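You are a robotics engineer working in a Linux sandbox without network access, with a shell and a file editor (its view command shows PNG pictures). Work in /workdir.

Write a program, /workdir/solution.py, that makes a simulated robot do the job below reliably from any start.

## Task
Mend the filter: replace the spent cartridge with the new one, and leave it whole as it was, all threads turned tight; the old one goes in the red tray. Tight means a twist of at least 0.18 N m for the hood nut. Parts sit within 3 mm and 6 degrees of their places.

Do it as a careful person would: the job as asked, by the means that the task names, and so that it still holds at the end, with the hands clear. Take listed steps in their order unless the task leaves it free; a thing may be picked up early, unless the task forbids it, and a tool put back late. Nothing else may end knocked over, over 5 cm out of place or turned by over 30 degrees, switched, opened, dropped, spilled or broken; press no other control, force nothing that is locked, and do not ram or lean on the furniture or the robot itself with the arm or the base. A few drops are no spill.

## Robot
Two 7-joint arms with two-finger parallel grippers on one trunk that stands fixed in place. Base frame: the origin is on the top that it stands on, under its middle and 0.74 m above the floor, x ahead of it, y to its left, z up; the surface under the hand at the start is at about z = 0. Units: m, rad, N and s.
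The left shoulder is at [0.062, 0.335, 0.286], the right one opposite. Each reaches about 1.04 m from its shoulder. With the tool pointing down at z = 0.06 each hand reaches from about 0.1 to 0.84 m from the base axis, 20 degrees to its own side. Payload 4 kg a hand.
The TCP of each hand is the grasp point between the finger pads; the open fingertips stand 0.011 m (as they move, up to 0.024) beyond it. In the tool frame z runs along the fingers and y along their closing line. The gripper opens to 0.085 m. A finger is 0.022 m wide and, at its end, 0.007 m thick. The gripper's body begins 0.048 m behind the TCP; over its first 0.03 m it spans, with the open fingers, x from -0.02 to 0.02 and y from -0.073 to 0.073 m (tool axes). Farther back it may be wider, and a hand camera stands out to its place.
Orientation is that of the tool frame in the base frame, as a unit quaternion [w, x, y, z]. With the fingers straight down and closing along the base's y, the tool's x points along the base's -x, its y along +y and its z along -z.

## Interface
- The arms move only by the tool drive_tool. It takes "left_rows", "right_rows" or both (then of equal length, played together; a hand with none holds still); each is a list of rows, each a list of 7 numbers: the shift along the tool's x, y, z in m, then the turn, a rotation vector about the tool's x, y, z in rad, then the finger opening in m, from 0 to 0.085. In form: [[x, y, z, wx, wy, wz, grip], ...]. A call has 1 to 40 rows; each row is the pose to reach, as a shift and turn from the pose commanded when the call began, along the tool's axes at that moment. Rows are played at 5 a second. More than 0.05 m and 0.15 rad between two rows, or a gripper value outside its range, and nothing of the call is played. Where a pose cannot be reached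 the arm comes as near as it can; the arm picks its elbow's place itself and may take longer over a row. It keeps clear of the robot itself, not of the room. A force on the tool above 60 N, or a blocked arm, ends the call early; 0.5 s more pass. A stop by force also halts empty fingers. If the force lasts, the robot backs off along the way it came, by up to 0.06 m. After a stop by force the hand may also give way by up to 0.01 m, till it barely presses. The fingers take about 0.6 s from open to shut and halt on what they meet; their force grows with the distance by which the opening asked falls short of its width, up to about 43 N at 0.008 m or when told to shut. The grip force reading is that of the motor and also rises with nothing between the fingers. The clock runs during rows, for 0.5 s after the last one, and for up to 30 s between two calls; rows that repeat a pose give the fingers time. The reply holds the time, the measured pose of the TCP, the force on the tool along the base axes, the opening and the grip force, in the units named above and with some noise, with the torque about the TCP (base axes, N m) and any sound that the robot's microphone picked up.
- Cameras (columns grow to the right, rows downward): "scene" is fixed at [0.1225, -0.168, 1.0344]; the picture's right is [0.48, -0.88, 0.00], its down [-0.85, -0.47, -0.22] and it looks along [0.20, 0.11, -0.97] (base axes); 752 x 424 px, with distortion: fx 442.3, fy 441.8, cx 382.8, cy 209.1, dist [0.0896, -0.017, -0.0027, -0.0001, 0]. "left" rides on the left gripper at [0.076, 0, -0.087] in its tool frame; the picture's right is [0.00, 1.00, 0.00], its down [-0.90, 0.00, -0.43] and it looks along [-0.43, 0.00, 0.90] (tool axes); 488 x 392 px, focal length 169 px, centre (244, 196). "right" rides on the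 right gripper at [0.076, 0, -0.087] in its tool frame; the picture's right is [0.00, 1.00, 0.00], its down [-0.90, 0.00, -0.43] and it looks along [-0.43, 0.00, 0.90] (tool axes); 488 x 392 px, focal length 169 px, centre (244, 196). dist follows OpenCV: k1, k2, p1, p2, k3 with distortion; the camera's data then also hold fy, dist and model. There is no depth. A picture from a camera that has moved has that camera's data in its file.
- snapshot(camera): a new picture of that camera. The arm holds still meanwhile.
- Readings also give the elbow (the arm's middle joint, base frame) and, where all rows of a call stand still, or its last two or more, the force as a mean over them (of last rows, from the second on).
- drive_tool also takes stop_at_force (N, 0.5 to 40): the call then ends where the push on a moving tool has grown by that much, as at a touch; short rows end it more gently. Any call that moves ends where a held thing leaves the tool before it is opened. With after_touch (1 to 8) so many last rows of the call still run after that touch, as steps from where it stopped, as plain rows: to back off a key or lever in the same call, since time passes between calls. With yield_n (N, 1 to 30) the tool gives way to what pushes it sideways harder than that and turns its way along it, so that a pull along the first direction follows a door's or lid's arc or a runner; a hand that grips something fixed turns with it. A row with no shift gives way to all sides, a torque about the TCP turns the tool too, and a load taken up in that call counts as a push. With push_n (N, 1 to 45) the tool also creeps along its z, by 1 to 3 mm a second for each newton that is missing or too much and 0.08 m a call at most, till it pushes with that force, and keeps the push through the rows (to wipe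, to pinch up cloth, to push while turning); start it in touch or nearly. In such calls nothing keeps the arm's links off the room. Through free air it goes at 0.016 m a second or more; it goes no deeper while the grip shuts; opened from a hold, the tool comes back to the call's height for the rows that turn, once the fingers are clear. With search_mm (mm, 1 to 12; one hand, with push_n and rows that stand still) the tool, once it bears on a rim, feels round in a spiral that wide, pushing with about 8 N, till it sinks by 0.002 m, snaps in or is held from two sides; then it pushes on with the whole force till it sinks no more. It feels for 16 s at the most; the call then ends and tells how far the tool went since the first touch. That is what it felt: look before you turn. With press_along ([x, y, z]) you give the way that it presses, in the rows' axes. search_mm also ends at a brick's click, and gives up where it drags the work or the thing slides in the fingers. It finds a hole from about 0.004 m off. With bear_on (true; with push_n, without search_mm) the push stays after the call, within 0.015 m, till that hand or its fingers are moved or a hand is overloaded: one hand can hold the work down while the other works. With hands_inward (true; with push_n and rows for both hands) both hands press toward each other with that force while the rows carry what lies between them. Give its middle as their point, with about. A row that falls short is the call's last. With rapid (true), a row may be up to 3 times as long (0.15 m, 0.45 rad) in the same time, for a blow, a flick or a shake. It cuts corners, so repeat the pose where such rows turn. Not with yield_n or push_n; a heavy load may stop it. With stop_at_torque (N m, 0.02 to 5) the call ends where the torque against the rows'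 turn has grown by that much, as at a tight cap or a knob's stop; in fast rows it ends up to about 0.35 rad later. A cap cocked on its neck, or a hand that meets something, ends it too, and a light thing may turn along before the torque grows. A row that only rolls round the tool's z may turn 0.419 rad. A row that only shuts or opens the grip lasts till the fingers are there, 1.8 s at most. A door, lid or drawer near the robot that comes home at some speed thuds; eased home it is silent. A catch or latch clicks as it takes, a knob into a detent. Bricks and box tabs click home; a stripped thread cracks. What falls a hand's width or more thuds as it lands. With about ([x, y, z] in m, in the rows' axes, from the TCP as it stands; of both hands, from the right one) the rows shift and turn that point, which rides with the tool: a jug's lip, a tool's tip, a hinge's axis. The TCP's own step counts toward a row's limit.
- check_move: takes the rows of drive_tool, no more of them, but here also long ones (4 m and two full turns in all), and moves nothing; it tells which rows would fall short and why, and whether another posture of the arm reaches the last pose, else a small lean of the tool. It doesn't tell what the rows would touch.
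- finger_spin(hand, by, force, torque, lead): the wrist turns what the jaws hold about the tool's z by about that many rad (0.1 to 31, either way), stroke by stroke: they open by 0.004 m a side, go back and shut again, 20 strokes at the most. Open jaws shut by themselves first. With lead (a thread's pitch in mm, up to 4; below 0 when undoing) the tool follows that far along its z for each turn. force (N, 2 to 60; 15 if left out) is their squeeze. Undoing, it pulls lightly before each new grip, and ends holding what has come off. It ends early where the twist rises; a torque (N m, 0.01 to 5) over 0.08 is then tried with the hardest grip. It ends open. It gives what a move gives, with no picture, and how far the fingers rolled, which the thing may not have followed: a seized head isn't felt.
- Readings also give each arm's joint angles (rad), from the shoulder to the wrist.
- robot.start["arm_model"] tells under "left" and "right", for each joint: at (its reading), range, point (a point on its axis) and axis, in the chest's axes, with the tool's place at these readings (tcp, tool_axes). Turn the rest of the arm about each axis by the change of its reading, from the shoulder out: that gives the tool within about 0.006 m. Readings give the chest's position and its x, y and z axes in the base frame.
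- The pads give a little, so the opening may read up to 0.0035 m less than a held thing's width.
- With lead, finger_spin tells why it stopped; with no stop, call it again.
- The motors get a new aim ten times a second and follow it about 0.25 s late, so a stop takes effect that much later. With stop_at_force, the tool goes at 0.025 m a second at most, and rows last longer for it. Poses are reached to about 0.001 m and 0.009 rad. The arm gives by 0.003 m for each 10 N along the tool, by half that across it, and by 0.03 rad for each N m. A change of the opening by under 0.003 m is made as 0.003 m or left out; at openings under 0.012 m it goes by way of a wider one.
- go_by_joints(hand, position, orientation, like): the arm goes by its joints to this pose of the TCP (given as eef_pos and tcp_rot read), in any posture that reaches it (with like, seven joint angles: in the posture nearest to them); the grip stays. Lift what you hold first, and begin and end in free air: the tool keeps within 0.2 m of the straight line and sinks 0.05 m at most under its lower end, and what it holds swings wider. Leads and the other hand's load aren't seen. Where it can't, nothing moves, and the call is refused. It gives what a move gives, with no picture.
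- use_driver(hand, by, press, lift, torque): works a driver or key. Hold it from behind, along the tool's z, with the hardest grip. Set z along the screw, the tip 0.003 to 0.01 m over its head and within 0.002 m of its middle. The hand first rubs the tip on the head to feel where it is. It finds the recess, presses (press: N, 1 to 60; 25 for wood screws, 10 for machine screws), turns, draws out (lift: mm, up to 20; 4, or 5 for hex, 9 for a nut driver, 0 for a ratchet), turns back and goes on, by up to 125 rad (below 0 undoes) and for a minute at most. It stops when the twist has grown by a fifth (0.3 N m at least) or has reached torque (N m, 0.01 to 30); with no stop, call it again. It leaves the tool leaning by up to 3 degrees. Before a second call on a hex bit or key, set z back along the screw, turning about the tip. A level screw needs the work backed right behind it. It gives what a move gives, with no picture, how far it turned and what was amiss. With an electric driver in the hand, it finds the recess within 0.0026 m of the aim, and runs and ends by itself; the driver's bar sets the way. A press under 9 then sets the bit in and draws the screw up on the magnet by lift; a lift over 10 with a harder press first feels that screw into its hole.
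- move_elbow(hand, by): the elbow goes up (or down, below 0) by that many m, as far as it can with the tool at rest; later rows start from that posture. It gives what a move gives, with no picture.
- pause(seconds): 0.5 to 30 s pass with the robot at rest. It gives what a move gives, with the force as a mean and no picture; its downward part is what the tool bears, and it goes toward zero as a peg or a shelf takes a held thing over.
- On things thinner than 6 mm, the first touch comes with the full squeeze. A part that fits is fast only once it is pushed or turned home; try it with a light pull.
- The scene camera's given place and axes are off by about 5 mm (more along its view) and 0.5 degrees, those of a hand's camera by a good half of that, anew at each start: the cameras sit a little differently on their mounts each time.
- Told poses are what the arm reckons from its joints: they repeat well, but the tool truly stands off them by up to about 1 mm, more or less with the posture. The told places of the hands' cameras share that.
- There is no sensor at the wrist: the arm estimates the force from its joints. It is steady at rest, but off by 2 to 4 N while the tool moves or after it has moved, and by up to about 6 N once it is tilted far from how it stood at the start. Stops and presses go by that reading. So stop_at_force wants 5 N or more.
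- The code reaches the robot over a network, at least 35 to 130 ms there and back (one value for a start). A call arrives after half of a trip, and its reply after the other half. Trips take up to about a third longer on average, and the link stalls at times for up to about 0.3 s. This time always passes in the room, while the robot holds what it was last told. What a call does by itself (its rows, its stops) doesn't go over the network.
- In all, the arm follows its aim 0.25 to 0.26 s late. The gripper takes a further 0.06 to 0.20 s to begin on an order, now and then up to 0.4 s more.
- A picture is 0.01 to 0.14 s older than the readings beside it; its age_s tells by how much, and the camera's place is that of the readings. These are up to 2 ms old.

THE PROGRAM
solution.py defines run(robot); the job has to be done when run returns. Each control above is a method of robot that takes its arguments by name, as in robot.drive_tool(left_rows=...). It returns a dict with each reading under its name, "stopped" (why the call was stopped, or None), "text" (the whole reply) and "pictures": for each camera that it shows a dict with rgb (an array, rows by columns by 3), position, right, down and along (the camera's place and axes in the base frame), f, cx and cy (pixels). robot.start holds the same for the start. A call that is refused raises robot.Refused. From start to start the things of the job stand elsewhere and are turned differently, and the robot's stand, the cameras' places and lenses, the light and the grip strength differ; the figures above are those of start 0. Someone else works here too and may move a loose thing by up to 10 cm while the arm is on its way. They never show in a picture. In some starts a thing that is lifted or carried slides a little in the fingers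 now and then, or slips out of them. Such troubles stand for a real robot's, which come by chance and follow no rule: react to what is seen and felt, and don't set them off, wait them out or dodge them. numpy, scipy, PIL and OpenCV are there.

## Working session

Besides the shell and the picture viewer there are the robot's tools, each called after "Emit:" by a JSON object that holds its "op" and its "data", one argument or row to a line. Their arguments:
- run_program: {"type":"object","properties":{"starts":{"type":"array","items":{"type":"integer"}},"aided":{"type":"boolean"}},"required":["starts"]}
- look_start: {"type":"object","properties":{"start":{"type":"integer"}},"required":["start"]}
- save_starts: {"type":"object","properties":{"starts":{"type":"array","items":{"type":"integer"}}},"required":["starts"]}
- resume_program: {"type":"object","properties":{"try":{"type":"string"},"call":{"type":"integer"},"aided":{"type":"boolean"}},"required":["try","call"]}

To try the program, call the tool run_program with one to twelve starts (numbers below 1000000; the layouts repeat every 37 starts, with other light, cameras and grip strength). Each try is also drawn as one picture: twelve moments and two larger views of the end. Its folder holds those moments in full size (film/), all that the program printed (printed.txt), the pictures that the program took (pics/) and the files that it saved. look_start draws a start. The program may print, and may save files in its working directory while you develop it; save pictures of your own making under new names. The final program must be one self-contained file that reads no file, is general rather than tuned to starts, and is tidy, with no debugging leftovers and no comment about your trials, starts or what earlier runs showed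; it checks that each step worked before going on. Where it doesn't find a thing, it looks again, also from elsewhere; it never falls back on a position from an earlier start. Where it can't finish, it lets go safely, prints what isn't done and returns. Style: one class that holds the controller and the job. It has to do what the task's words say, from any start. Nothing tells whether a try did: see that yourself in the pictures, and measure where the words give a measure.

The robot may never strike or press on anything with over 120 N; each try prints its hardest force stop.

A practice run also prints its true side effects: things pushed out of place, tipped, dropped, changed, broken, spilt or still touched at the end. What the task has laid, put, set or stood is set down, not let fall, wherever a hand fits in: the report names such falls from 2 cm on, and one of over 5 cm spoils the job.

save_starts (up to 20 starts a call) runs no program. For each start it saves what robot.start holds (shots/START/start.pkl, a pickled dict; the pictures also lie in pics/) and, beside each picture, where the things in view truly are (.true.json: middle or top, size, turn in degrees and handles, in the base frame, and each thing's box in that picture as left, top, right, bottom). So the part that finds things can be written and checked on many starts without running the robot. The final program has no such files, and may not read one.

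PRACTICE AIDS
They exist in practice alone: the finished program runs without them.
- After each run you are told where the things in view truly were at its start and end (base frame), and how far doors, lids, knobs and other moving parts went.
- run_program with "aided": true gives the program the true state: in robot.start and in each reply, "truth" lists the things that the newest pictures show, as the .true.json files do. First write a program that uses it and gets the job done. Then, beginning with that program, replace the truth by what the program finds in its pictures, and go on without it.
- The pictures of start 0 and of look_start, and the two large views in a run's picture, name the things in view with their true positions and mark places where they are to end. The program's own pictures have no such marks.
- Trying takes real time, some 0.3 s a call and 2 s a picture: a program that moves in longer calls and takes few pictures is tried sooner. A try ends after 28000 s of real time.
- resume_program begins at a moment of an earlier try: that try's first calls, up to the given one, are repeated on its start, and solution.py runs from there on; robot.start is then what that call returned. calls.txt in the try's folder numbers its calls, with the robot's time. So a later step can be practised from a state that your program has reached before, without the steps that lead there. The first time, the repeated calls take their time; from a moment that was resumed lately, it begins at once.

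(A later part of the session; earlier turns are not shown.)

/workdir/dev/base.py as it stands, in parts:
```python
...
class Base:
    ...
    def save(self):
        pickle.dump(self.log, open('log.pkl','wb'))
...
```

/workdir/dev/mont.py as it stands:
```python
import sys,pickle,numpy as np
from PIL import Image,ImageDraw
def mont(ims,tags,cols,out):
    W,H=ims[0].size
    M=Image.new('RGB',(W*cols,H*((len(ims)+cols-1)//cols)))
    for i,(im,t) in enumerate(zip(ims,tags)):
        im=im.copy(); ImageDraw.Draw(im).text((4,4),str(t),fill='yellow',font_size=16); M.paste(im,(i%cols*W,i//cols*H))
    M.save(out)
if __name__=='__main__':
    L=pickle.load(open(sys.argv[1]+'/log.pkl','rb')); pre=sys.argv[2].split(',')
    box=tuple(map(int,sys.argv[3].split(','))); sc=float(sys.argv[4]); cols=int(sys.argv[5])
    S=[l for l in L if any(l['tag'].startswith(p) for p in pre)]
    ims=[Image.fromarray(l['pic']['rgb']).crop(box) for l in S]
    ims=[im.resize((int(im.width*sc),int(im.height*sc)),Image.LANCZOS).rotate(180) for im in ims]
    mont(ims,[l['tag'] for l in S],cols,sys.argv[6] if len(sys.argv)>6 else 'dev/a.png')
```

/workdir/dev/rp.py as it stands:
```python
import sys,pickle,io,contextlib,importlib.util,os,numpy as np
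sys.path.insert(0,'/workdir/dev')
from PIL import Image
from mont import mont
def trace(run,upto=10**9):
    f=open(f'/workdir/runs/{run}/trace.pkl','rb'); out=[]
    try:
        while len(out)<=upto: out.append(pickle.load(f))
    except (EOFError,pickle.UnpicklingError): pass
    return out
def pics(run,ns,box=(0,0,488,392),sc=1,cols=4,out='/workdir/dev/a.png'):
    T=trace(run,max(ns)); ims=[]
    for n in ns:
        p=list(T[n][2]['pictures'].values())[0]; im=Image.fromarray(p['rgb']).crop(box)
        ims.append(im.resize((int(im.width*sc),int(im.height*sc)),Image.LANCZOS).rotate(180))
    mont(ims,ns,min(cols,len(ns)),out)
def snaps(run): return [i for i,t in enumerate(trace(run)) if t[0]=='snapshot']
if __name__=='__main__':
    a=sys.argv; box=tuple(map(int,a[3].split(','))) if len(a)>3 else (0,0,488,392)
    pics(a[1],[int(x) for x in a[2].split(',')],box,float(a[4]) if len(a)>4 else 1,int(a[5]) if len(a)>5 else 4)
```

```bash
cd /workdir; cat dev/lg.sh; grep -h FREE runs/034_*/log.txt | awk '{print $4,$5,$6,$7,$8}' | sed 's/@.*//' | sort | tr '\n' ';' | cut -c1-3000; echo; grep -n "TOSSED\|TROUBLE\|LOCATE\|GRIP\|LAY\|FREE\|STEP" runs/034_start72/log.txt | cut -c1-220 | head -40
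```

```text
#!/bin/bash
# lg.sh run from to [all]
awk -v a=$2 -v b=$3 '$1>=a && $1<=b' /workdir/runs/$1/log.txt | sed -e "s/{'stop_at_force': \([0-9]*\)}/SF\1/; s/{'push_n': \([0-9]*\)}/P\1/; s/, / /g; s/-0\.0\([] ]\)/0\1/g; s/\([[ ]\)0\.0\([] ]\)/\10\2/g; s/\([[ ]\)0\.0\([] ]\)/\10\2/g; s/\([[ -]\)0\./\1./g; s/  */ /g; s/the commanded pose is now the measured one//; s/stopped in row/STOP/; s/ (.* hand)//" | if [ -z "$4" ]; then grep -v ' \. [lr] '; else cat; fi | cut -c1-${W:-230}
hood False 0.3 0.56 ;hood True 0.41 0.09 ;hood True 0.5 0.31 ;hood True 0.57 0.36 ;hood True 0.58 0.32 ;hood True 0.66 0.42 ;hood True 0.67 0.39 ;hood True 0.68 0.38 ;hood True 0.68 0.39 ;hood True 0.68 0.4 ;hood True 0.72 0.41 ;hood True 0.73 0.37 ;hood True 0.73 0.41 ;hood True 0.74 0.45 ;hood True 0.77 0.46 ;hood True 0.79 0.38 ;hood True 0.79 0.5 ;hood True 0.8 0.5 ;hood True 0.8 0.51 ;hood True 0.89 0.52 ;hood True 0.9 0.39 ;new cartridge True 0.58 0.3;new cartridge True 0.67 0.21;new cartridge True 0.67 0.39;new cartridge True 0.72 0.35;new cartridge True 0.76 0.49;new cartridge True 0.79 0.36;new cartridge True 0.87 0.49;new cartridge True 0.88 0.62;new cartridge True 0.93 0.47;nut True 0.52 0.25 ;nut True 0.53 0.31 ;nut True 0.55 0.32 ;nut True 0.58 0.41 ;nut True 0.61 0.32 ;nut True 0.61 0.46 ;nut True 0.62 0.35 ;nut True 0.62 0.36 ;nut True 0.63 0.4 ;nut True 0.64 0.32 ;nut True 0.68 0.35 ;nut True 0.68 0.36 ;nut True 0.69 0.31 ;nut True 0.69 0.33 ;nut True 0.7 0.29 ;nut True 0.72 0.3 ;nut True 0.76 0.21 ;nut True 0.76 0.34 ;nut True 0.76 0.35 ;nut True 0.77 0.27 ;nut True 0.78 0.26 ;nut True 0.78 0.3 ;nut True 0.81 0.32 ;nut True 0.86 0.24 ;nut True 0.89 0.25 ;nut True 0.89 0.25 ;nut True 0.9 0.22 ;spent cartridge True 0.65 0.21;spent cartridge True 0.66 0.37;spent cartridge True 0.67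 0.35;spent cartridge True 0.7 0.55;spent cartridge True 0.71 0.45;spent cartridge True 0.74 0.28;spent cartridge True 0.74 0.33;spent cartridge True 0.75 0.18;spent cartridge True 0.77 0.36;spent cartridge True 0.78 0.27;spent cartridge True 0.78 0.29;spent cartridge True 0.8 0.26;spent cartridge True 0.81 0.25;spent cartridge True 0.83 0.37;spent cartridge True 0.85 0.33;spent cartridge True 0.85 0.42;spent cartridge True 0.86 0.31;spent cartridge True 0.87 0.3;spent cartridge True 0.88 0.34;spent cartridge True 0.9 0.3;

2:0 0.0 STEP find the parts @0/0
20:11 37.8 STEP take the first nut off @124/21
77:68 157.0   FREE nut True 0.55 0.32 @596/25
81:71 161.0 TOSSED nut z 0.093 @610/25
82:71 161.0 TROUBLE dropped the nut on purpose ['put_aside', 'pick', 'let_go'] @610/25
90:82 175.4   LOCATE 1.37 4 [0.48 0.62 0.62 0.53 0.53] nut [276.0, 117.4, 11.2] -82.0 tilt79.5 f0.30 ERR [-0.0, -0.6, 0.2] yaw 76.0 tilt 81 @663/35
99:90 200.6   GRIP nut 90 slant 9 [0.34 0.45 0.95] cost 20.7 @715/36
103:93 205.0   LAY [ 0.156 -0.172] slant 0 [ 0.51  0.71 -0.2 ] strain 0.2 crowd 0.0 @730/36
117:109 236.8   LOCATE 1.57 3 [0.54 0.79 0.79 0.63 0.62] nut [154.2, -177.5, 11.3] -179.8 tilt81.8 f0.08 ERR [0.2, -0.5, 0.3] yaw -21.0 tilt 81 @818/44
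126:117 259.6   GRIP nut 45 slant 36 [ 0.32  0.51 -0.2 ] cost 4.9 @858/44
130:120 264.5   LAY [ 0.186 -0.127] slant 45 [0.67 1.74 0.76] strain 0.8 crowd 0.0 @874/44
142:131 284.6 STEP take the second nut off @947/44
200:189 403.6   FREE nut True 0.61 0.32 @1334/48
210:198 421.2 STEP take the hood off @1387/49
221:209 433.0   FREE hood True 0.5 0.31 @1421/50
225:212 436.9 TOSSED hood z 0.102 @1431/50
226:212 436.9 TROUBLE dropped the hood on purpose ['put_aside', 'pick', 'let_go'] @1431/50
234:223 452.9   LOCATE 1.56 4 [0.93 0.9  0.76 0.73 0.83 0.83] hood [221.3, 27.2, 77.7] -108.3 tilt18.4 f0.30 ERR [0.3, 0.2, -0.3] yaw -108.0 tilt 18 @1474/60
243:231 476.2   GRIP hood 0 slant 18 [ 0.45  0.96 -0.79] cost 0.8 @1512/60
248:236 481.1   FREE hood False 0.3 0.56 @1536/60
249:236 481.1 TROUBLE the filter came up with the hood ['put_aside', 'stand_up', 'pick', 'pick'] @1536/60
259:249 500.4   LOCATE 1.57 4 [0.94 0.92 0.75 0.74 0.82 0.82] hood [220.4, 26.6, 78.3] -108.2 tilt16.9 f0.33 ERR [0.4, -0.4, 0.3] yaw -108.0 tilt 17 @1595/70
267:256 517.6   GRIP hood 0 slant 17 [0.44 0.93 2.34] cost 2.3 @1629/70
271:260 520.7   FREE hood True 0.41 0.09 @1641/70
273:261 522.5   LAY [0.336 0.231] slant 1 [ 0.3   0.25 -0.15] strain 0.2 crowd 0.0 @1648/70
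278:265 531.1 TROUBLE the hood didn't come to rest where it should ['put_aside', 'stand_up', 'park', 'set_down', 'set_down'] @1677/71
280:266 532.9   LAY [ 0.261 -0.204] slant 1 [0.58 0.88 0.18] strain 0.2 crowd 0.0 @1682/71
289:274 549.3 STEP put the spent cartridge in the tray @1726/71
309:294 572.7   FREE spent cartridge True 0.65 0.21 @1779/74
313:297 576.8 TOSSED spent cartridge z 0.077 @1789/74
314:297 576.8 TROUBLE dropped the spent cartridge on purpose ['discard', 'pick', 'let_go'] @1789/74
322:308 593.6   LOCATE 1.89 4 [0.96 0.96 0.92 0.9  0.94 0.92] spent [300.7, 269.5, 69.7] -172.9 tilt46.4 f0.46 ERR [-0.3, 0.5, -0.3] yaw -173.0 tilt 47 @1841/85
331:316 618.0   GRIP spent cartridge 45 slant 31 [ 0.34  0.87 -0.08] cost 2.1 @1879/86
335:320 621.0   FREE spent cartridge True 0.66 0.37 @1891/86
337:321 622.9   LAY [0.342 0.418] slant 45 [0.53 1.42 0.23] strain 0.2 crowd 0.0 @1898/86
374:355 672.6 STEP put the new cartridge in @2027/88
404:378 704.7 TOSSED new cartridge z 0.075 @2105/91
405:378 704.7 TROUBLE dropped the new cartridge on purpose ['put_on', 'bear_down', 'let_go'] @2105/91
413:389 721.6   LOCATE 1.54 4 [0.66 0.65 0.67 0.67 0.65 0.64] new c [300.5, 249.4, 74.5] 165.4 tilt0.3 f0.86 ERR [0.5, 0.4, 0.5] yaw 165.0 tilt 1 @2155/106
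420:395 745.8   GRIP new cartridge 0 slant 0 [0.29 0.51 0.07] cost 0.1 @2191/106
```

```bash
cd /workdir && grep -n "TOSSED\|TROUBLE\|LOCATE\|GRIP\|LAY\|FREE\|STEP" runs/034_start37/log.txt | cut -c1-220 | head -24; tail -42 runs/034_start37/log.txt | head -22 | cut -c1-330; echo; grep -n "TOSSED\|TROUBLE\|LOCATE\|GRIP\|LAY\|FREE\|STEP" runs/034_start44/log.txt | cut -c1-220 | head -16
```

```text
2:0 0.0 STEP find the parts @0/0
18:9 30.8 STEP take the first nut off @109/18
75:66 153.5   FREE nut True 0.78 0.3 @584/23
85:75 171.6 STEP take the second nut off @653/23
141:131 287.1   FREE nut True 0.7 0.29 @1052/27
151:140 304.5 STEP take the hood off @1101/27
162:151 315.3   FREE hood True 0.79 0.5 @1137/29
166:154 319.2 TOSSED hood z 0.098 @1148/29
167:154 319.2 TROUBLE dropped the hood on purpose ['put_aside', 'pick', 'let_go'] @1148/29
175:165 336.1   LOCATE 1.71 4 [0.85 0.83 0.81 0.76 0.92 0.93] hood [134.9, -208.8, 20.9] -47.3 tilt179.5 f0.78 ERR [0.9, 1.2, 0.9] yaw -47.0 tilt 180 @1202/40
184:174 367.1   GRIP hood 180 slant 0 [0.55 0.84 0.61] cost 24.5 @1262/41
191:180 373.2 TROUBLE the arm doesn't get to where it should ['put_aside', 'stand_up', 'pick', 'pick', 'move'] @1282/41
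220:208 394.9   LAY [ 0.231 -0.279] slant 0 [0.64 1.08 1.3 ] strain 1.3 crowd 0.0 @1350/41
174 367.1    . l 2 [0.0003, 0.0, 0.0002, 0.0057, -0.0049, -0.0003, 0.082]  -> [0.134, -0.2099, 0.0422] w 0.0825 g 0.2 F [0.3, 2.0, 1.5] T 0.07 j7 -0.379 @1262/41
174 367.1   GRIP hood 180 slant 0 [0.55 0.84 0.61] cost 24.5 @1262/41
175 368.3    . l 1 [0.0, 0.0, 0.0, 0.0, 0.0, 0.0, 0.054]  -> [0.134, -0.2099, 0.0422] w 0.0619 g 26.8 F [0.1, 1.9, 0.2] T 0.12 j7 -0.379 @1265/41
176 368.3   gauge hood [134.2, -209.1, 20.0] -47.2 tilt179.5 f0.88 ERR [0.2, 0.9, 0.0] yaw -47.0 tilt 180  @1267/41
177 370.8    . l 10 [-0.0005, -0.0001, -0.0976, 0.0, -0.0, 0.0, 0.054]  -> [0.1341, -0.2098, 0.1264] w 0.0619 g 27.2 F [-1.7, -0.2, -1.5] T -0.11 j7 -0.421 left hand out of reach, approached as far as the arm can: row 9 (row 9: the arm would meet the other arm; short by 0.014 m and 0.0 rad) @1274/41
178 371.6    . l 3 [0.0001, -0.0, -0.0133, 0.0011, 0.0011, 0.0007, 0.054]  -> [0.1342, -0.2098, 0.1261] w 0.0619 g 27.7 F [-1.7, -0.2, -1.5] T -0.12 j7 -0.421 left hand out of reach, approached as far as the arm can: row 1 (row 1: the arm would meet the other arm; short by 0.007 m and 0.0 rad) @1276/41
179 372.4    . l 3 [0.0001, 0.0, -0.0136, 0.0011, 0.0011, 0.0007, 0.054]  -> [0.1342, -0.2098, 0.1261] w 0.0619 g 27.5 F [-1.6, -0.3, -1.4] T -0.11 j7 -0.421 left hand out of reach, approached as far as the arm can: row 1 (row 1: the arm would meet the other arm; short by 0.007 m and 0.0 rad) @1280/41
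180 373.2    . l 3 [0.0001, 0.0, -0.0136, 0.0011, 0.0011, 0.0007, 0.054]  -> [0.1342, -0.2098, 0.1261] w 0.0619 g 27.7 F [-1.6, -0.5, -1.4] T -0.12 j7 -0.421 left hand out of reach, approached as far as the arm can: row 1 (row 1: the arm would meet the other arm; short by 0.007 m and 0.0 rad) @1282/41
180 373.2 TROUBLE the arm doesn't get to where it should ['put_aside', 'stand_up', 'pick', 'pick', 'move'] @1282/41
181 374.0    . l 3 [-0.0001, 0.0, -0.0136, 0.0, -0.0, 0.0, 0.054]  -> [0.1342, -0.2098, 0.1261] w 0.0619 g 27.6 F [-1.7, -0.4, -1.6] T -0.12 j7 -0.421 left hand out of reach, approached as far as the arm can: row 1 (row 1: the arm would meet the other arm; short by 0.007 m and 0.0 rad) @1284/41
182 374.8    . l 3 [-0.0001, 0.0, -0.0136, 0.0, -0.0, 0.0, 0.054]  -> [0.1342, -0.2098, 0.1261] w 0.0619 g 27.3 F [-1.7, -0.2, -1.4] T -0.12 j7 -0.421 left hand out of reach, approached as far as the arm can: row 1 (row 1: the arm would meet the other arm; short by 0.007 m and 0.0 rad) @1286/41
183 375.5    . l 3 [-0.0001, 0.0, -0.0136, 0.0, -0.0, 0.0, 0.054]  -> [0.1342, -0.2098, 0.1261] w 0.0619 g 27.8 F [-1.8, -0.3, -1.6] T -0.13 j7 -0.421 left hand out of reach, approached as far as the arm can: row 1 (row 1: the arm would meet the other arm; short by 0.007 m and 0.0 rad) @1288/41
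184 376.3    . l 3 [-0.0001, 0.0, -0.0136, 0.0, -0.0, 0.0, 0.054]  -> [0.1342, -0.2098, 0.1261] w 0.0619 g 27.7 F [-1.7, -0.5, -1.5] T -0.12 j7 -0.421 left hand out of reach, approached as far as the arm can: row 1 (row 1: the arm would meet the other arm; short by 0.007 m and 0.0 rad) @1290/41
185 377.1    . l 3 [-0.0001, 0.0, -0.0136, 0.0, -0.0, 0.0, 0.054]  -> [0.1342, -0.2098, 0.1261] w 0.0619 g 27.4 F [-1.8, -0.4, -1.5] T -0.12 j7 -0.421 left hand out of reach, approached as far as the arm can: row 1 (row 1: the arm would meet the other arm; short by 0.007 m and 0.0 rad) @1293/41
186 377.9    . l 3 [-0.0001, 0.0, -0.0136, 0.0, -0.0, 0.0, 0.054]  -> [0.1342, -0.2098, 0.1261] w 0.0619 g 27.1 F [-1.7, -0.3, -1.4] T -0.11 j7 -0.421 left hand out of reach, approached as far as the arm can: row 1 (row 1: the arm would meet the other arm; short by 0.007 m and 0.0 rad) @1296/41
187 378.6    . l 3 [-0.0001, 0.0, -0.0136, 0.0, -0.0, 0.0, 0.054]  -> [0.1342, -0.2098, 0.1261] w 0.0619 g 26.9 F [-1.6, -0.3, -1.7] T -0.11 j7 -0.421 left hand out of reach, approached as far as the arm can: row 1 (row 1: the arm would meet the other arm; short by 0.007 m and 0.0 rad) @1298/41
188 379.4    . l 3 [-0.0001, 0.0, -0.0136, 0.0, -0.0, 0.0, 0.054]  -> [0.1342, -0.2098, 0.1261] w 0.0619 g 27.2 F [-1.7, -0.3, -1.7] T -0.11 j7 -0.421 left hand out of reach, approached as far as the arm can: row 1 (row 1: the arm would meet the other arm; short by 0.007 m and 0.0 rad) @1301/41
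189 380.2    . l 3 [-0.0001, 0.0, -0.0136, 0.0, -0.0, 0.0, 0.054]  -> [0.1342, -0.2098, 0.1261] w 0.0619 g 27.5 F [-1.7, -0.3, -1.5] T -0.13 j7 -0.421 left hand out of reach, approached as far as the arm can: row 1 (row 1: the arm would meet the other arm; short by 0.007 m and 0.0 rad) @1304/41
190 380.9    . l 3 [-0.0001, 0.0, -0.0136, 0.0, -0.0, 0.0, 0.054]  -> [0.1342, -0.2098, 0.1261] w 0.0619 g 27.3 F [-1.7, -0.3, -1.5] T -0.12 j7 -0.421 left hand out of reach, approached as far as the arm can: row 1 (row 1: the arm would meet the other arm; short by 0.007 m and 0.0 rad) @1306/41
191 381.7    . l 3 [-0.0001, 0.0, -0.0136, 0.0, -0.0, 0.0, 0.054]  -> [0.1342, -0.2098, 0.1261] w 0.0619 g 27.8 F [-1.6, -0.2, -1.6] T -0.12 j7 -0.421 left hand out of reach, approached as far as the arm can: row 1 (row 1: the arm would meet the other arm; short by 0.007 m and 0.0 rad) @1308/41
192 382.5    . l 3 [-0.0001, 0.0, -0.0136, 0.0, -0.0, 0.0, 0.054]  -> [0.1342, -0.2098, 0.1261] w 0.0619 g 27.3 F [-1.7, -0.2, -1.6] T -0.1 j7 -0.421 left hand out of reach, approached as far as the arm can: row 1 (row 1: the arm would meet the other arm; short by 0.007 m and 0.0 rad) @1311/41
193 383.2    . l 3 [-0.0001, 0.0, -0.0136, 0.0, -0.0, 0.0, 0.054]  -> [0.1342, -0.2098, 0.1261] w 0.0619 g 27.5 F [-1.8, -0.3, -1.7] T -0.12 j7 -0.421 left hand out of reach, approached as far as the arm can: row 1 (row 1: the arm would meet the other arm; short by 0.007 m and 0.0 rad) @1313/41

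2:0 0.0 STEP find the parts @0/0
20:11 34.6 STEP take the first nut off @119/20
77:68 149.3   FREE nut True 0.61 0.46 @586/24
87:77 167.0 STEP take the second nut off @651/25
144:134 285.7   FREE nut True 0.68 0.35 @1079/28
148:137 289.5 TOSSED nut z 0.077 @1089/28
149:137 289.5 TROUBLE dropped the nut on purpose ['put_aside', 'pick', 'let_go'] @1089/28
157:148 303.4   LOCATE 1.39 4 [0.4  0.55 0.56 0.53 0.47] nut [271.0, 279.6, 11.7] 36.6 tilt81.4 f0.43 ERR [1.0, -1.4, 0.7] yaw 32.0 tilt 81 @1137/37
162:156 323.7   LOCATE 1.65 4 [0.83 0.83 0.67 0.66] nut [269.8, 281.3, 11.9] 37.2 tilt80.2 f0.40 ERR [-0.2, 0.3, 0.9] yaw 32.0 tilt 81 @1190/46
166:159 339.5 TROUBLE that is out of the arm's reach ['put_aside', 'stand_up', 'pick', 'pick', 'choose_arm', 'calibrate', 'calibrate', 'hover', 'travel', 'leaned'] @1217/46
174:170 355.9   LOCATE 1.57 4 [0.62 0.62 0.84 0.83 0.69 0.69] nut [269.9, 280.5, 14.5] 36.7 tilt81.2 f0.44 ERR [-0.1, -0.5, 3.5] yaw 32.0 tilt 81 @1274/57
177:172 369.1 TROUBLE that is out of the arm's reach ['put_aside', 'stand_up', 'pick', 'pick', 'choose_arm', 'calibrate', 'calibrate', 'hover', 'travel', 'leaned'] @1299/58
185:183 384.3   LOCATE 1.58 4 [0.59 0.59 0.84 0.84 0.68 0.67] nut [269.9, 281.3, 14.0] 38.7 tilt83.9 f0.45 ERR [-0.1, 0.3, 3.0] yaw 32.0 tilt 81 @1355/70
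188:185 399.2 TROUBLE that is out of the arm's reach ['put_aside', 'stand_up', 'pick', 'pick', 'choose_arm', 'calibrate', 'calibrate', 'hover', 'travel', 'leaned'] @1380/71
196:196 414.7   LOCATE 1.62 4 [0.61 0.61 0.83 0.83 0.68 0.68] nut [269.9, 280.9, 14.6] 37.4 tilt82.4 f0.52 ERR [-0.1, -0.1, 3.6] yaw 32.0 tilt 81 @1428/84
199:198 429.6 TROUBLE that is out of the arm's reach ['put_aside', 'stand_up', 'pick', 'pick', 'choose_arm', 'calibrate', 'calibrate', 'hover', 'travel', 'leaned'] @1456/84
```

```bash
cd /workdir && W=210 dev/lg.sh 034_start72 226 266 all | grep -v "^2[34][0-9] .* \. l [0-9][0-9] " | tail -48; cat dev/mp.py | head -12; python - <<'E'
import sys; sys.path.insert(0,'dev')
from rp import *
S=[n for n in snaps('034_start72') if 212<n<270]; print(S)
pics('034_start72',[215,217,219,221]+[n for n in S if n>226][:4]+[n for n in S if n>250][:8],(110,80,380,330),1.45,4) if all(k in S for k in (215,217,219,221)) else pics('034_start72',S[:4]+[n for n in S if n>226][:4]+[n for n in S if n>250][:8],(110,80,380,330),1.45,4)
E
```

```text
226 470.5 . l 2 [.0029 -.0102 -.0033 .0005 .0002 .0002 .082] -> [.2318 .0207 .1505] w .0819 g 0 F [-.6 .2 -.8] T .03 j7 1.023 @1498/60
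227 472.6 . l 8 [.003 -.0104 .0323 .0001 -.0003 .001 .082] SF10 -> [.2313 .0206 .1165] w .0819 g .1 F [-.1 .1 -.4] T -.02 j7 1.035 @1502/60
228 472.6 gauge hood [221.1 27.2 77.1] 71.9 tilt18.1 f0.74 ERR [.1 .2 -.9] yaw -108.0 tilt 18 @1504/60
229 475.1 . l 9 [.0002 -.0005 .0354 .0084 -.0055 -.0032 .082] SF10 -> [.2226 .0263 .0826] w .0819 g .1 F [.4 1.4 -.2] T .05 j7 1.056 @1508/60
230 475.1 gauge hood [221.0 27.0 77.5] 72.0 tilt18.2 f0.77 ERR [0 0 -.5] yaw -108.0 tilt 18 @1510/60
231 476.2 . l 2 [.0002 .0004 -.0004 -.002 .0017 -.004 .082] -> [.2229 .0259 .0841] w .0819 g 0 F [.8 .1 -.8] T -.12 j7 1.051 @1512/60
231 476.2 GRIP hood 0 slant 18 [ .45 .96 -.79] cost .8 @1512/60
232 477.9 . l 1 [0 0 0 0 0 0 .054] -> [.2227 .0262 .0829] w .0619 g 38.7 F [.3 -.5 -.4] T -.13 j7 1.051 @1516/60
233 477.9 gauge hood [221.3 26.8 77.3] 71.7 tilt17.8 f0.76 ERR [.3 -.2 .3] yaw -108.0 tilt 18 @1520/60
234 479.3 . l 4 [-.0011 .0036 -.0114 0 0 0 .054] -> [.2227 .0254 .0954] w .0619 g 39.0 F [.7 .8 -3.5] T -.19 j7 1.037 @1526/60
236 481.1 . l 5 [.0011 -.0036 .0114 0 0 0 .054] -> [.2219 .0252 .084] w .0619 g 39.1 F [.2 -.9 -1.8] T .13 j7 1.044 @1536/60
236 481.1 FREE hood False .3 .56 @1536/60
236 481.1 TROUBLE the filter came up with the hood ['put_aside' 'stand_up' 'pick' 'pick'] @1536/60
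237 482.3 . l 1 [0 0 0 0 0 0 .0779] -> [.222 .0257 .0835] w .078 g 0 F [-.8 -.4 -.9] T .12 j7 1.044 @1538/60
238 483.6 . l 4 [.0001 .0002 -.0349 -.0001 .0001 .0007 .0779] -> [.2309 .0202 .1166] w .078 g .1 F [-.8 1.0 -1.9] T -.01 j7 1.028 @1540/60
239 484.8 . l 3 [-.0026 .0071 -.0221 .002 -.0001 -.0012 .0779] -> [.2306 .0203 .1397] w .078 g 0 F [.3 .9 -.6] T -.1 j7 1.016 @1542/60
240 485.7 . l 2 [0 .0002 0 -.0001 -.0002 .0011 .0779] -> [.2306 .0204 .1396] w .078 g 0 F [.2 .8 -.7] T -.11 j7 1.016 @1544/60
241 486.9 . l 3 [-.0024 .0075 -.0239 -.0019 .0003 .0001 .085] -> [.2309 .0205 .1652] w .0851 g .2 F [.4 1.5 -2.3] T -.1 j7 1.002 @1547/60
249 500.4 LOCATE 1.57 4 [.94 .92 .75 .74 .82 .82] hood [220.4 26.6 78.3] -108.2 tilt16.9 f0.33 ERR [.4 -.4 .3] yaw -108.0 tilt 17 @1595/70
250 510.9 . l 5 [-.0448 .002 .0138 .2843 .0795 .0093 .082] -> [.2213 .0262 .151] w .0819 g 0 F [.1 .9 -.3] T .07 j7 -1.789 @1613/70
251 511.8 . l 2 [-.0026 .0095 -.003 0 -.0002 .0003 .082] -> [.2306 .0204 .1509] w .0819 g 0 F [-.5 -.2 -.7] T -.05 j7 -1.78 @1616/70
252 514.0 . l 8 [-.0026 .0093 .0321 .0005 0 -.0002 .082] SF10 -> [.2302 .0204 .1174] w .0819 g .2 F [.7 .6 .6] T .17 j7 -1.742 @1620/70
253 514.0 gauge hood [220.7 26.5 78.0] 71.8 tilt17.1 f0.67 ERR [.7 -.5 0] yaw -108.0 tilt 17 @1621/70
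254 516.5 . l 9 [-.0001 .0006 .0355 .0036 .0019 .0005 .082] SF10 -> [.2219 .0255 .0836] w .0819 g 0 F [0 .5 -.6] T .12 j7 -1.696 @1625/70
255 516.5 gauge hood [220.7 27.0 78.0] 71.9 tilt16.7 f0.65 ERR [.7 0 0] yaw -108.0 tilt 17 @1626/70
256 517.6 . l 2 [.0003 .0002 -.0001 -.0063 -.0144 .0011 .082] -> [.2228 .0255 .0837] w .0819 g .1 F [-.2 -.3 0] T -.04 j7 -1.686 @1629/70
256 517.6 GRIP hood 0 slant 17 [.44 .93 2.34] cost 2.3 @1629/70
257 519.2 . l 1 [0 0 0 0 0 0 .054] -> [.2226 .0257 .0837] w .0619 g 38.7 F [.4 .3 -.7] T -.03 j7 -1.684 @1632/70
258 519.2 gauge hood [221.4 26.5 77.8] 70.9 tilt17.2 f0.62 ERR [.4 .5 .8] yaw -109.0 tilt 17 @1634/70
259 520.7 . l 4 [.0008 -.0034 -.0115 0 0 0 .054] -> [.2226 .0261 .0952] w .0619 g 38.7 F [-.1 1.6 -4.9] T -.14 j7 -1.705 @1639/70
260 520.7 FREE hood True .41 .09 @1641/70
261 522.5 . l 5 [.0028 -.0123 -.0425 0 0 0 .054] -> [.2225 .026 .1398] w .0619 g 39.3 F [.1 -.1 -4.8] T -.2 j7 -1.756 @1647/70
261 522.5 LAY [.336 .231] slant 1 [ .3 .25 -.15] strain .2 crowd 0 @1648/70
262 526.8 . l 17 [.2299 .0462 .0019 -.263 .187 1.7585 .054] -> [.335 .231 .1398] w .0619 g 38.8 F [-.1 -.5 -3.3] T -.01 j7 .372 @1662/70
263 526.8 hold hood [335.3 230.6 133.4] -29.9 tilt0.3 f0.71 ERR [.3 -.4 .4] yaw 151.0 tilt 0 @1664/71
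264 530.0 . l 23 [.0006 -.0012 .1054 .0001 .0013 .0002 .054] SF10 -> [.336 .2315 .0908] w .0619 g 39.3 F [.2 .5 2.5] T .1 j7 .496 STOP 12: the force on the tool changed by as much as was asked; the commanded po
265 531.1 . l 13 [.0004 .0001 .0564 -.0033 .0089 -.0001 .054] SF10 -> [.3352 .231 .0901] w .0619 g 39.5 F [0 -.6 .3] T .11 j7 .506 STOP 3: the force on the tool changed by as much as was asked; the commanded po
265 531.1 TROUBLE the hood didn't come to rest where it should ['put_aside' 'stand_up' 'park' 'set_down' 'set_down'] @1677/71
266 532.9 . l 6 [-.0005 .0006 -.0498 0 0 0 .054] -> [.3349 .2318 .1402] w .0619 g 39.2 F [-.2 .4 -1.5] T -.13 j7 .38 @1682/71
266 532.9 LAY [ .261 -.204] slant 1 [.58 .88 .18] strain .2 crowd 0 @1682/71
"""mp.py box scale cols run:n run:n ..."""
import sys; sys.path.insert(0,'/workdir/dev')
from rp import *
box=tuple(map(int,sys.argv[1].split(','))); sc=float(sys.argv[2]); ims=[]; names=[]
for a in sys.argv[4:]:
    run,n=a.split(':'); n=int(n); T=trace(run,n+12)
    n=next(i for i in range(n,len(T)) if T[i][0]=='snapshot' and T[i][1]['camera']!='scene')
    im=Image.fromarray(list(T[n][2]['pictures'].values())[0]['rgb']).crop(box)
    ims.append(im.resize((int(im.width*sc),int(im.height*sc)),Image.LANCZOS).rotate(180)); names.append(run[4:]+':%d'%n)
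mont(ims,names,min(int(sys.argv[3]),len(ims)),'/workdir/dev/a.png')
[217, 219, 221, 223, 228, 230, 233, 235, 243, 245, 247, 249, 253, 255, 258, 260, 263, 268]
```

View /workdir/dev/a.png

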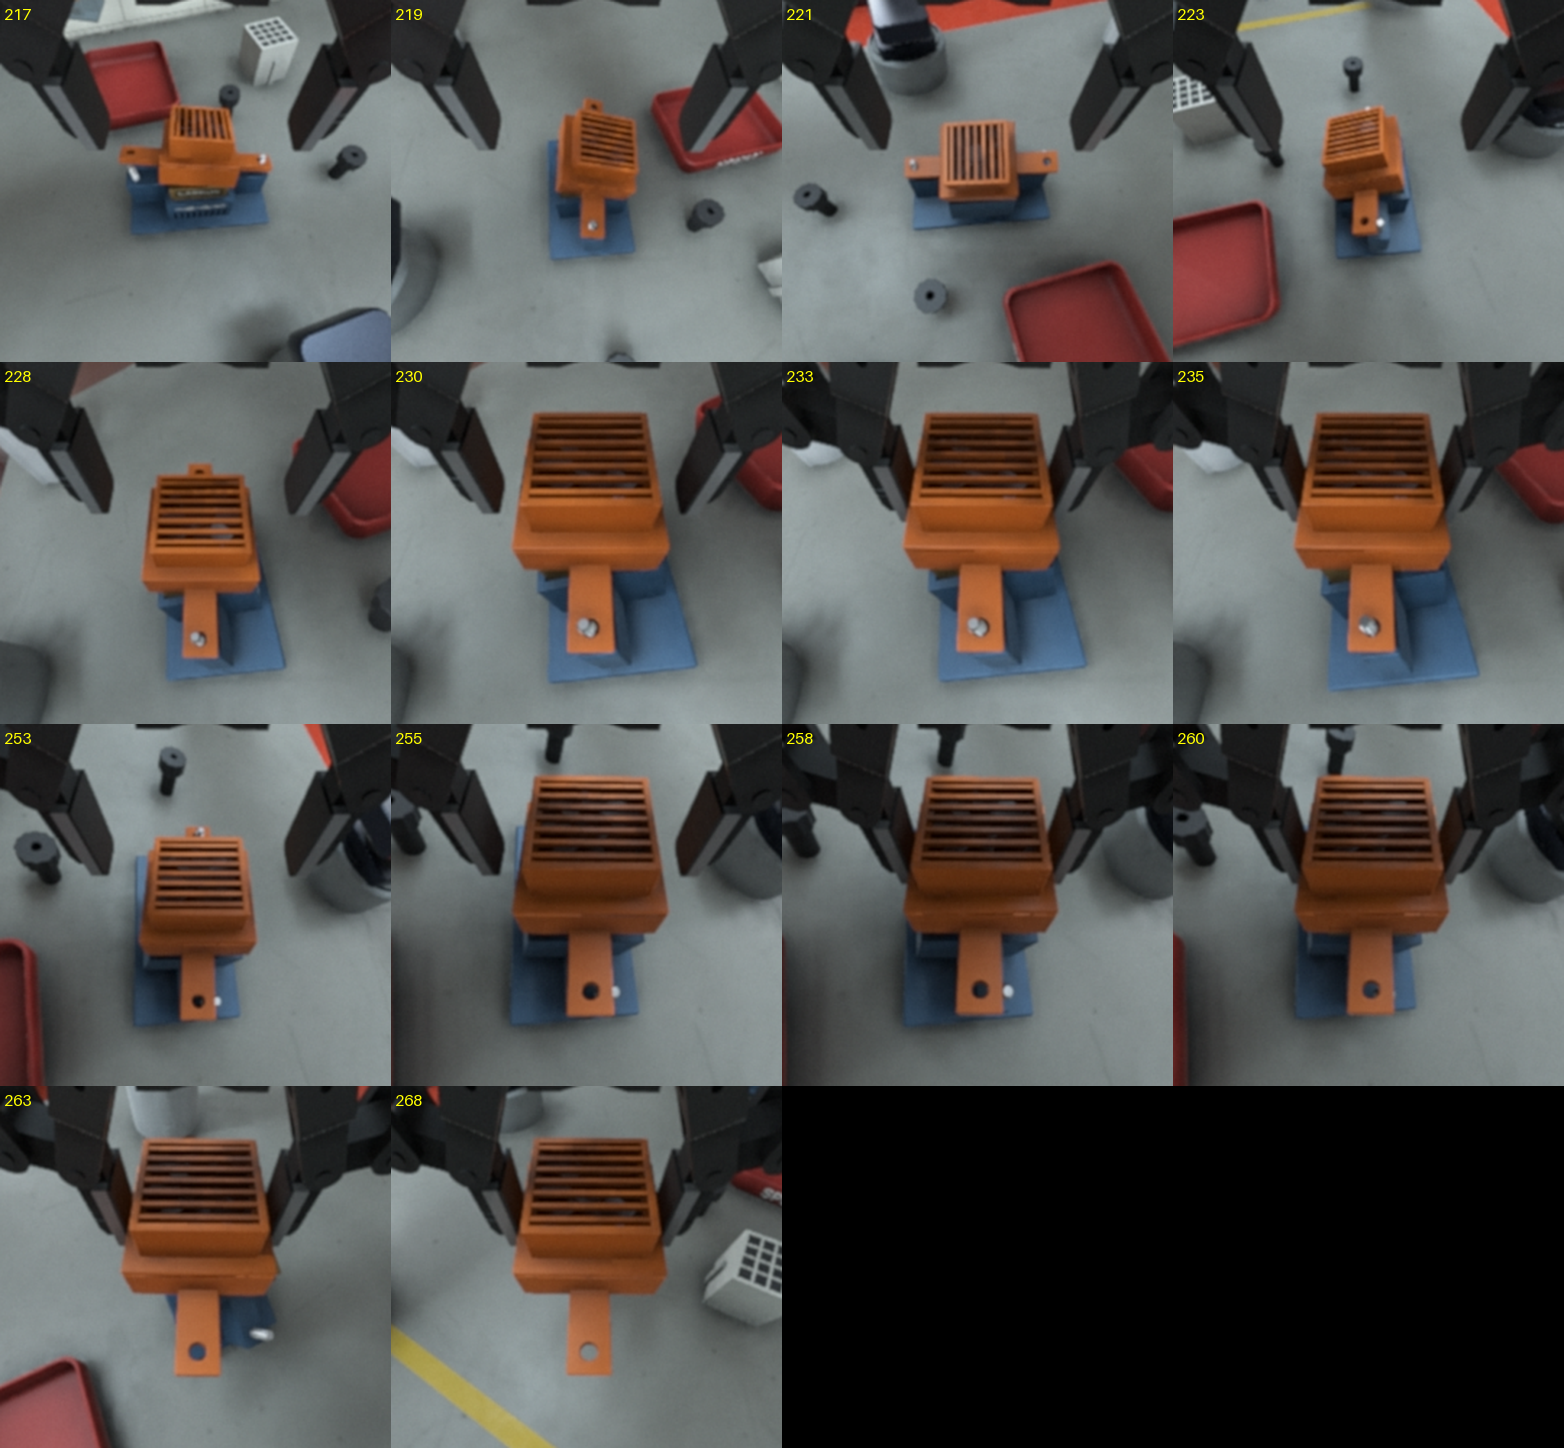

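```bash
cd /workdir && cat > dev/t47.py <<'E'
"""true moves of tub and tray over a run"""
import sys,glob; sys.path.insert(0,'/workdir/dev')
from rp import trace
import numpy as np
for run in sys.argv[1:]:
    last={}
    for n,(name,kw,r) in enumerate(trace(run)):
        if name not in('snapshot','start') or not isinstance(r,dict): continue
        tr=r.get('truth') or []; tr=tr['things'] if isinstance(tr,dict) else tr
        for t in tr:
            if t['name'] in('filter tub','red tray'):
                c=np.array(t.get('centre',t.get('top'))); k=t['name']
                if k in last and (np.linalg.norm(c-last[k][1])>.012 or t.get('tilt',0)>3): print(run,k,last[k][0],last[k][1],'->',n,c,t['yaw'],t.get('tilt'))
                last[k]=(n,c)
E
python dev/t47.py 034_start39 034_start47 034_start45 034_start44; for r in 39 47; do grep "TOSSED\|TROUBLE\|LOCATE\|GRIP\|LAY\|FREE\|STEP" runs/034_start$r/log.txt | sed -n '/take the hood off/,/put the spent/p' | cut -c1-170; done; python - <<'E'
import sys; sys.path.insert(0,'dev')
from rp import *
T=trace('034_start37',178); r=T[177][2]; print({k:r[k] for k in r if 'eef' in k or 'elbow' in k or 'joint' in k})
E
```

```text
034_start39 red tray 166 [0.277 0.155 0.004] -> 171 [0.119 0.047 0.15 ] -85.0 None
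034_start39 red tray 171 [0.119 0.047 0.15 ] -> 181 [0.119 0.104 0.004] -90.0 None
034_start47 filter tub 831 [0.595 0.392 0.033] -> 836 [0.602 0.371 0.033] -139.0 0
209 466.5 STEP take the hood off @1532/62
222 483.0   FREE hood True 0.74 0.45 @1573/63
225 487.4 TOSSED hood z 0.089 @1583/63
225 487.4 TROUBLE dropped the hood on purpose ['put_aside', 'pick', 'let_go'] @1583/63
236 505.3   LOCATE 1.61 4 [0.93 0.93 0.78 0.77 0.84 0.84] hood [346.3, -31.5, 66.4] -35.8 tilt0.2 f0.32 ERR [-0.7, -0.5, 0.4] yaw -36.0 tilt 0 @1628/73
242 525.8   GRIP hood 0 slant 0 [0.48 0.73 0.29] cost 0.3 @1664/73
246 529.1   FREE hood True 0.68 0.4 @1681/73
247 531.3   LAY [0.186 0.033] slant 0 [0.33 0.31 0.13] strain 0.1 crowd 0.0 @1687/73
251 539.8 TROUBLE the hood didn't come to rest where it should ['put_aside', 'stand_up', 'park', 'set_down', 'set_down'] @1720/74
252 542.2   LAY [ 0.156 -0.027] slant 0 [0.38 0.41 0.27] strain 0.3 crowd 0.0 @1729/74
260 556.3 STEP put the spent cartridge in the tray @1771/74
177 393.5 STEP take the hood off @1331/48
188 405.9   FREE hood True 0.58 0.32 @1369/49
191 410.2 TOSSED hood z 0.090 @1378/49
191 410.2 TROUBLE dropped the hood on purpose ['put_aside', 'pick', 'let_go'] @1378/49
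202 427.2   LOCATE 1.78 4 [0.86 0.86 0.85 0.84 0.96 0.96] hood [508.0, 457.0, 20.3] -120.6 tilt179.8 f0.81 ERR [-0.0, 1.0, 0.3] yaw -121.0 tilt 180 @1431/61
210 452.7   LOCATE 1.77 4 [0.88 0.88 0.78 0.76 0.93 0.95] hood [507.7, 457.2, 20.1] -120.6 tilt179.2 f0.83 ERR [-0.3, 1.2, 0.1] yaw -121.0 tilt 180 @1483/69
216 471.5   GRIP hood 180 slant 0 [0.47 0.65 0.78] cost 20.6 @1516/70
219 476.1   LAY [0.564 0.591] slant 0 [ 0.57  0.88 -1.51] strain 1.5 crowd 0.0 @1532/70
236 507.4   LOCATE 1.75 4 [0.87 0.87 0.79 0.75 0.96 0.96] hood [564.9, 591.6, 20.4] -60.3 tilt179.8 f0.79 @1634/83
244 536.4   GRIP hood 135 slant 45 [0.32 0.74 0.06] cost 14.2 @1686/83
247 541.1   LAY [0.444 0.561] slant 45 [0.66 1.78 0.5 ] strain 0.5 crowd 0.0 @1700/84
253 553.7 TROUBLE the hood didn't come to rest where it should ['put_aside', 'stand_up', 'park', 'set_down', 'set_down'] @1738/84
254 555.8   LAY [0.564 0.591] slant 45 [0.7  1.79 1.08] strain 1.1 crowd 0.0 @1744/84
275 593.3   LOCATE 1.70 4 [0.73 0.73 0.95 0.96 0.78 0.78] hood [564.1, 593.9, 31.2] 0.0 tilt90.4 f0.28 ERR [-0.9, 1.9, 0.2] yaw -180.0 tilt 90 @1851/97
284 623.1   GRIP hood 45 slant 45 [0.51 0.9  1.11] cost 5.8 @1901/97
287 627.5   LAY [0.594 0.636] slant 39 [ 0.72  1.72 -0.91] strain 0.9 crowd 0.0 @1915/97
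298 649.9 STEP put the spent cartridge in the tray @1984/98
{'left_eef_pos': [0.1341, -0.2098, 0.1264], 'left_joint angles': [1.607, 0.735, 0.314, 1.405, -0.246, 1.045, -0.421], 'left_elbow': [0.0549, 0.046, 0.5969], 'right_eef_pos': [0.4875, -0.39, 0.2554], 'right_joint angles': [0.506, 0.442, 0.949, 1.637, -0.37, 1.257, -2.623], 'right_elbow': [0.2249, -0.2481, 0.664], "left joints allow a turn about the tool's z of": [0.698, 0.0]}
```

```bash
cd /workdir && python - <<'E'
from PIL import Image
im=Image.open('runs/034_start37/film.png'); print(im.size); w,h=im.size
im.crop((0,int(h*.6),w,h)).save('dev/a.png')
E
```

```text
(1280, 1000)
```

View /workdir/dev/a.png

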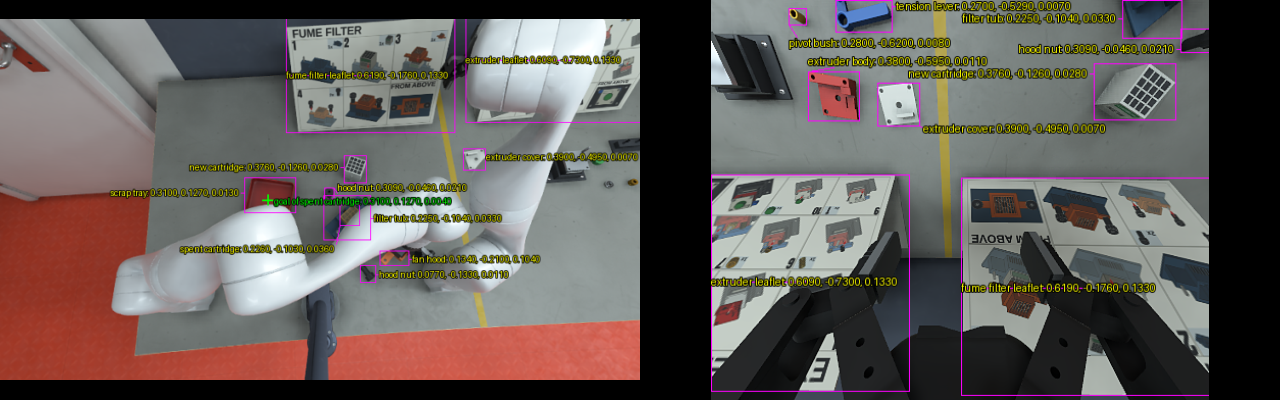

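```bash
cd /workdir && W=200 dev/lg.sh 034_start39 137 200 | head -30;  W=200 dev/lg.sh 034_start39 163 178 all | grep " \. l"; python dev/mp.py 60,60,430,392 1.05 4 034_start39:146 034_start39:150 034_start39:160 034_start39:163 034_start39:165 034_start39:170 034_start39:176 034_start39:181
```

```text
147 318.4 LOCATE 1.48 4 [.46 .72 .72 .66 .61] nut [331.6 112.6 11.5] 164.1 tilt81.8 f0.47 ERR [-1.4 -.4 .5] yaw 143.0 tilt 81 @1142/40
155 340.5 LOCATE 1.49 4 [.58 .59 .71 .71 .57 .57] nut [331.8 112.8 11.0] 164.0 tilt82.4 f0.47 ERR [-1.2 -.2 0] yaw 143.0 tilt 81 @1200/49
161 364.1 gauge nut [332.4 112.3 11.5] 164.7 tilt80.8 f0.89 ERR [-.6 -.7 .5] yaw 143.0 tilt 81 @1244/49
163 366.6 gauge nut [332.3 111.9 11.6] 164.8 tilt80.0 f0.68 ERR [-.7 -1.1 .6] yaw 143.0 tilt 81 @1250/49
164 367.8 GRIP nut 45 slant 35 [ .32 .64 -1.21] cost 8.2 @1252/49
166 373.4 gauge nut [333.4 110.9 11.5] 164.2 tilt79.3 f0.60 ERR [-.6 -1.1 .5] yaw 144.0 tilt 81 @1272/49
167 376.7 LAY [.185 .034] slant 44 [ .55 1.43 -.37] strain .4 crowd 0 @1284/49
171 384.1 hold nut [185.6 36.1 127.0] 180.0 tilt0.4 f0.81 ERR [-.4 .1 1.0] yaw 112.0 tilt 2 @1315/50
187 414.0 LOCATE 1.64 4 [.5 .77 .77 .6 .6 ] nut [186.6 11.4 11.3] 2.8 tilt80.4 f0.49 ERR [-.4 .4 .3] yaw 161.0 tilt 81 @1408/61
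192 437.9 gauge nut [186.4 11.7 11.1] 2.8 tilt80.5 f0.91 ERR [-.6 .7 .1] yaw 161.0 tilt 81 @1452/61
194 440.4 gauge nut [186.5 11.7 10.9] 2.9 tilt80.7 f0.62 ERR [-.5 .7 -.1] yaw 161.0 tilt 81 @1458/61
195 441.7 GRIP nut 45 slant 36 [ .55 1.31 -.3 ] cost 5.0 @1461/61
197 443.3 gauge nut [186.5 11.9 11.2] 2.9 tilt80.5 f0.49 ERR [-.5 -.1 .2] yaw 161.0 tilt 81 @1466/61
198 446.5 LAY [ .17 -.161] slant 45 [ .29 .8 -.22] strain .2 crowd 0 @1475/62
164 367.8 . l 2 [.0006 0 .0001 .0005 -.0159 -.0017 .0378] -> [.3397 .1381 .0299] w .0376 g .1 F [1.6 1.4 -.2] T -.15 j7 2.864 @1252/49
165 373.4 . l 1 [0 0 0 0 0 0 .016] -> [.3396 .1382 .03] w .0269 g 30.3 F [1.5 1.4 .3] T -.15 j7 2.864 @1269/49
167 376.7 . l 12 [.0726 -.0005 -.1036 0 0 0 .016] -> [.3404 .1378 .1568] w .0269 g 30.7 F [.7 2.7 -.5] T -.12 j7 2.396 @1284/49
168 379.2 . l 8 [.0001 -.0005 -.0001 -.0052 -.6109 -.0006 .016] -> [.3408 .1371 .1569] w .0269 g 31.2 F [.8 .3 -1.5] T -.04 j7 1.286 @1294/49
169 381.4 . l 8 [.1529 .1209 .0004 .0004 -.0004 -.2657 .016] -> [.1831 .0215 .1562] w .0269 g 30.4 F [.3 .5 -1.6] T -.08 j7 .412 @1301/49
170 384.1 . l 10 [.0001 -.0003 -.0001 .0177 -.7739 -.0001 .016] -> [.1843 .0214 .1565] w .0269 g 31.3 F [-1.3 -.4 -.7] T -.28 j7 .234 @1312/49
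172 389.0 . l 21 [.0702 .0018 .069 -.0013 .0034 .0001 .016] SF10 -> [.184 .02 .0695] w .0269 g 30.2 F [-.9 -2.2 .7] T -.09 j7 .204 STOP 20: the force on the tool changed by as much as was asked; the c
173 390.2 . l 4 [.0085 .0002 .0076 .0047 .0099 -.005 .016] SF10 -> [.1841 .0197 .0696] w .0269 g 30.7 F [-2.1 -2.3 1.2] T -.49 j7 .201 STOP 3: the force on the tool changed by as much as was asked; th
174 391.5 . l 1 [0 0 0 0 0 0 .0429] -> [.1841 .0198 .0696] w .0429 g .1 F [-1.9 -2.7 -.8] T -.38 j7 .195 @1339/50
175 392.9 . l 4 [-.0002 .0001 -.035 .0038 .0035 -.0037 .0429] -> [.1834 -.0045 .0945] w .0432 g 0 F [-1.9 -2.5 -1.1] T -.41 j7 .199 @1341/50
176 394.5 . l 5 [-.0313 -.0009 -.0325 .0007 0 .0018 .0429] -> [.1831 -.0041 .1399] w .0432 g .1 F [-1.5 -2.1 -1.7] T -.35 j7 .204 @1345/50
177 395.6 . l 2 [-.0002 .0002 .0002 .0007 .004 -.0035 .0429] -> [.1832 -.004 .1397] w .0432 g .1 F [-1.4 -2.1 -1.7] T -.33 j7 .204 @1349/50
178 397.3 . l 3 [-.0173 -.0007 -.0181 .0006 -.0013 -.0013 .085] -> [.1827 -.0042 .1649] w .0851 g .1 F [-.1 -1.3 -.7] T -.13 j7 .209 @1352/50
```

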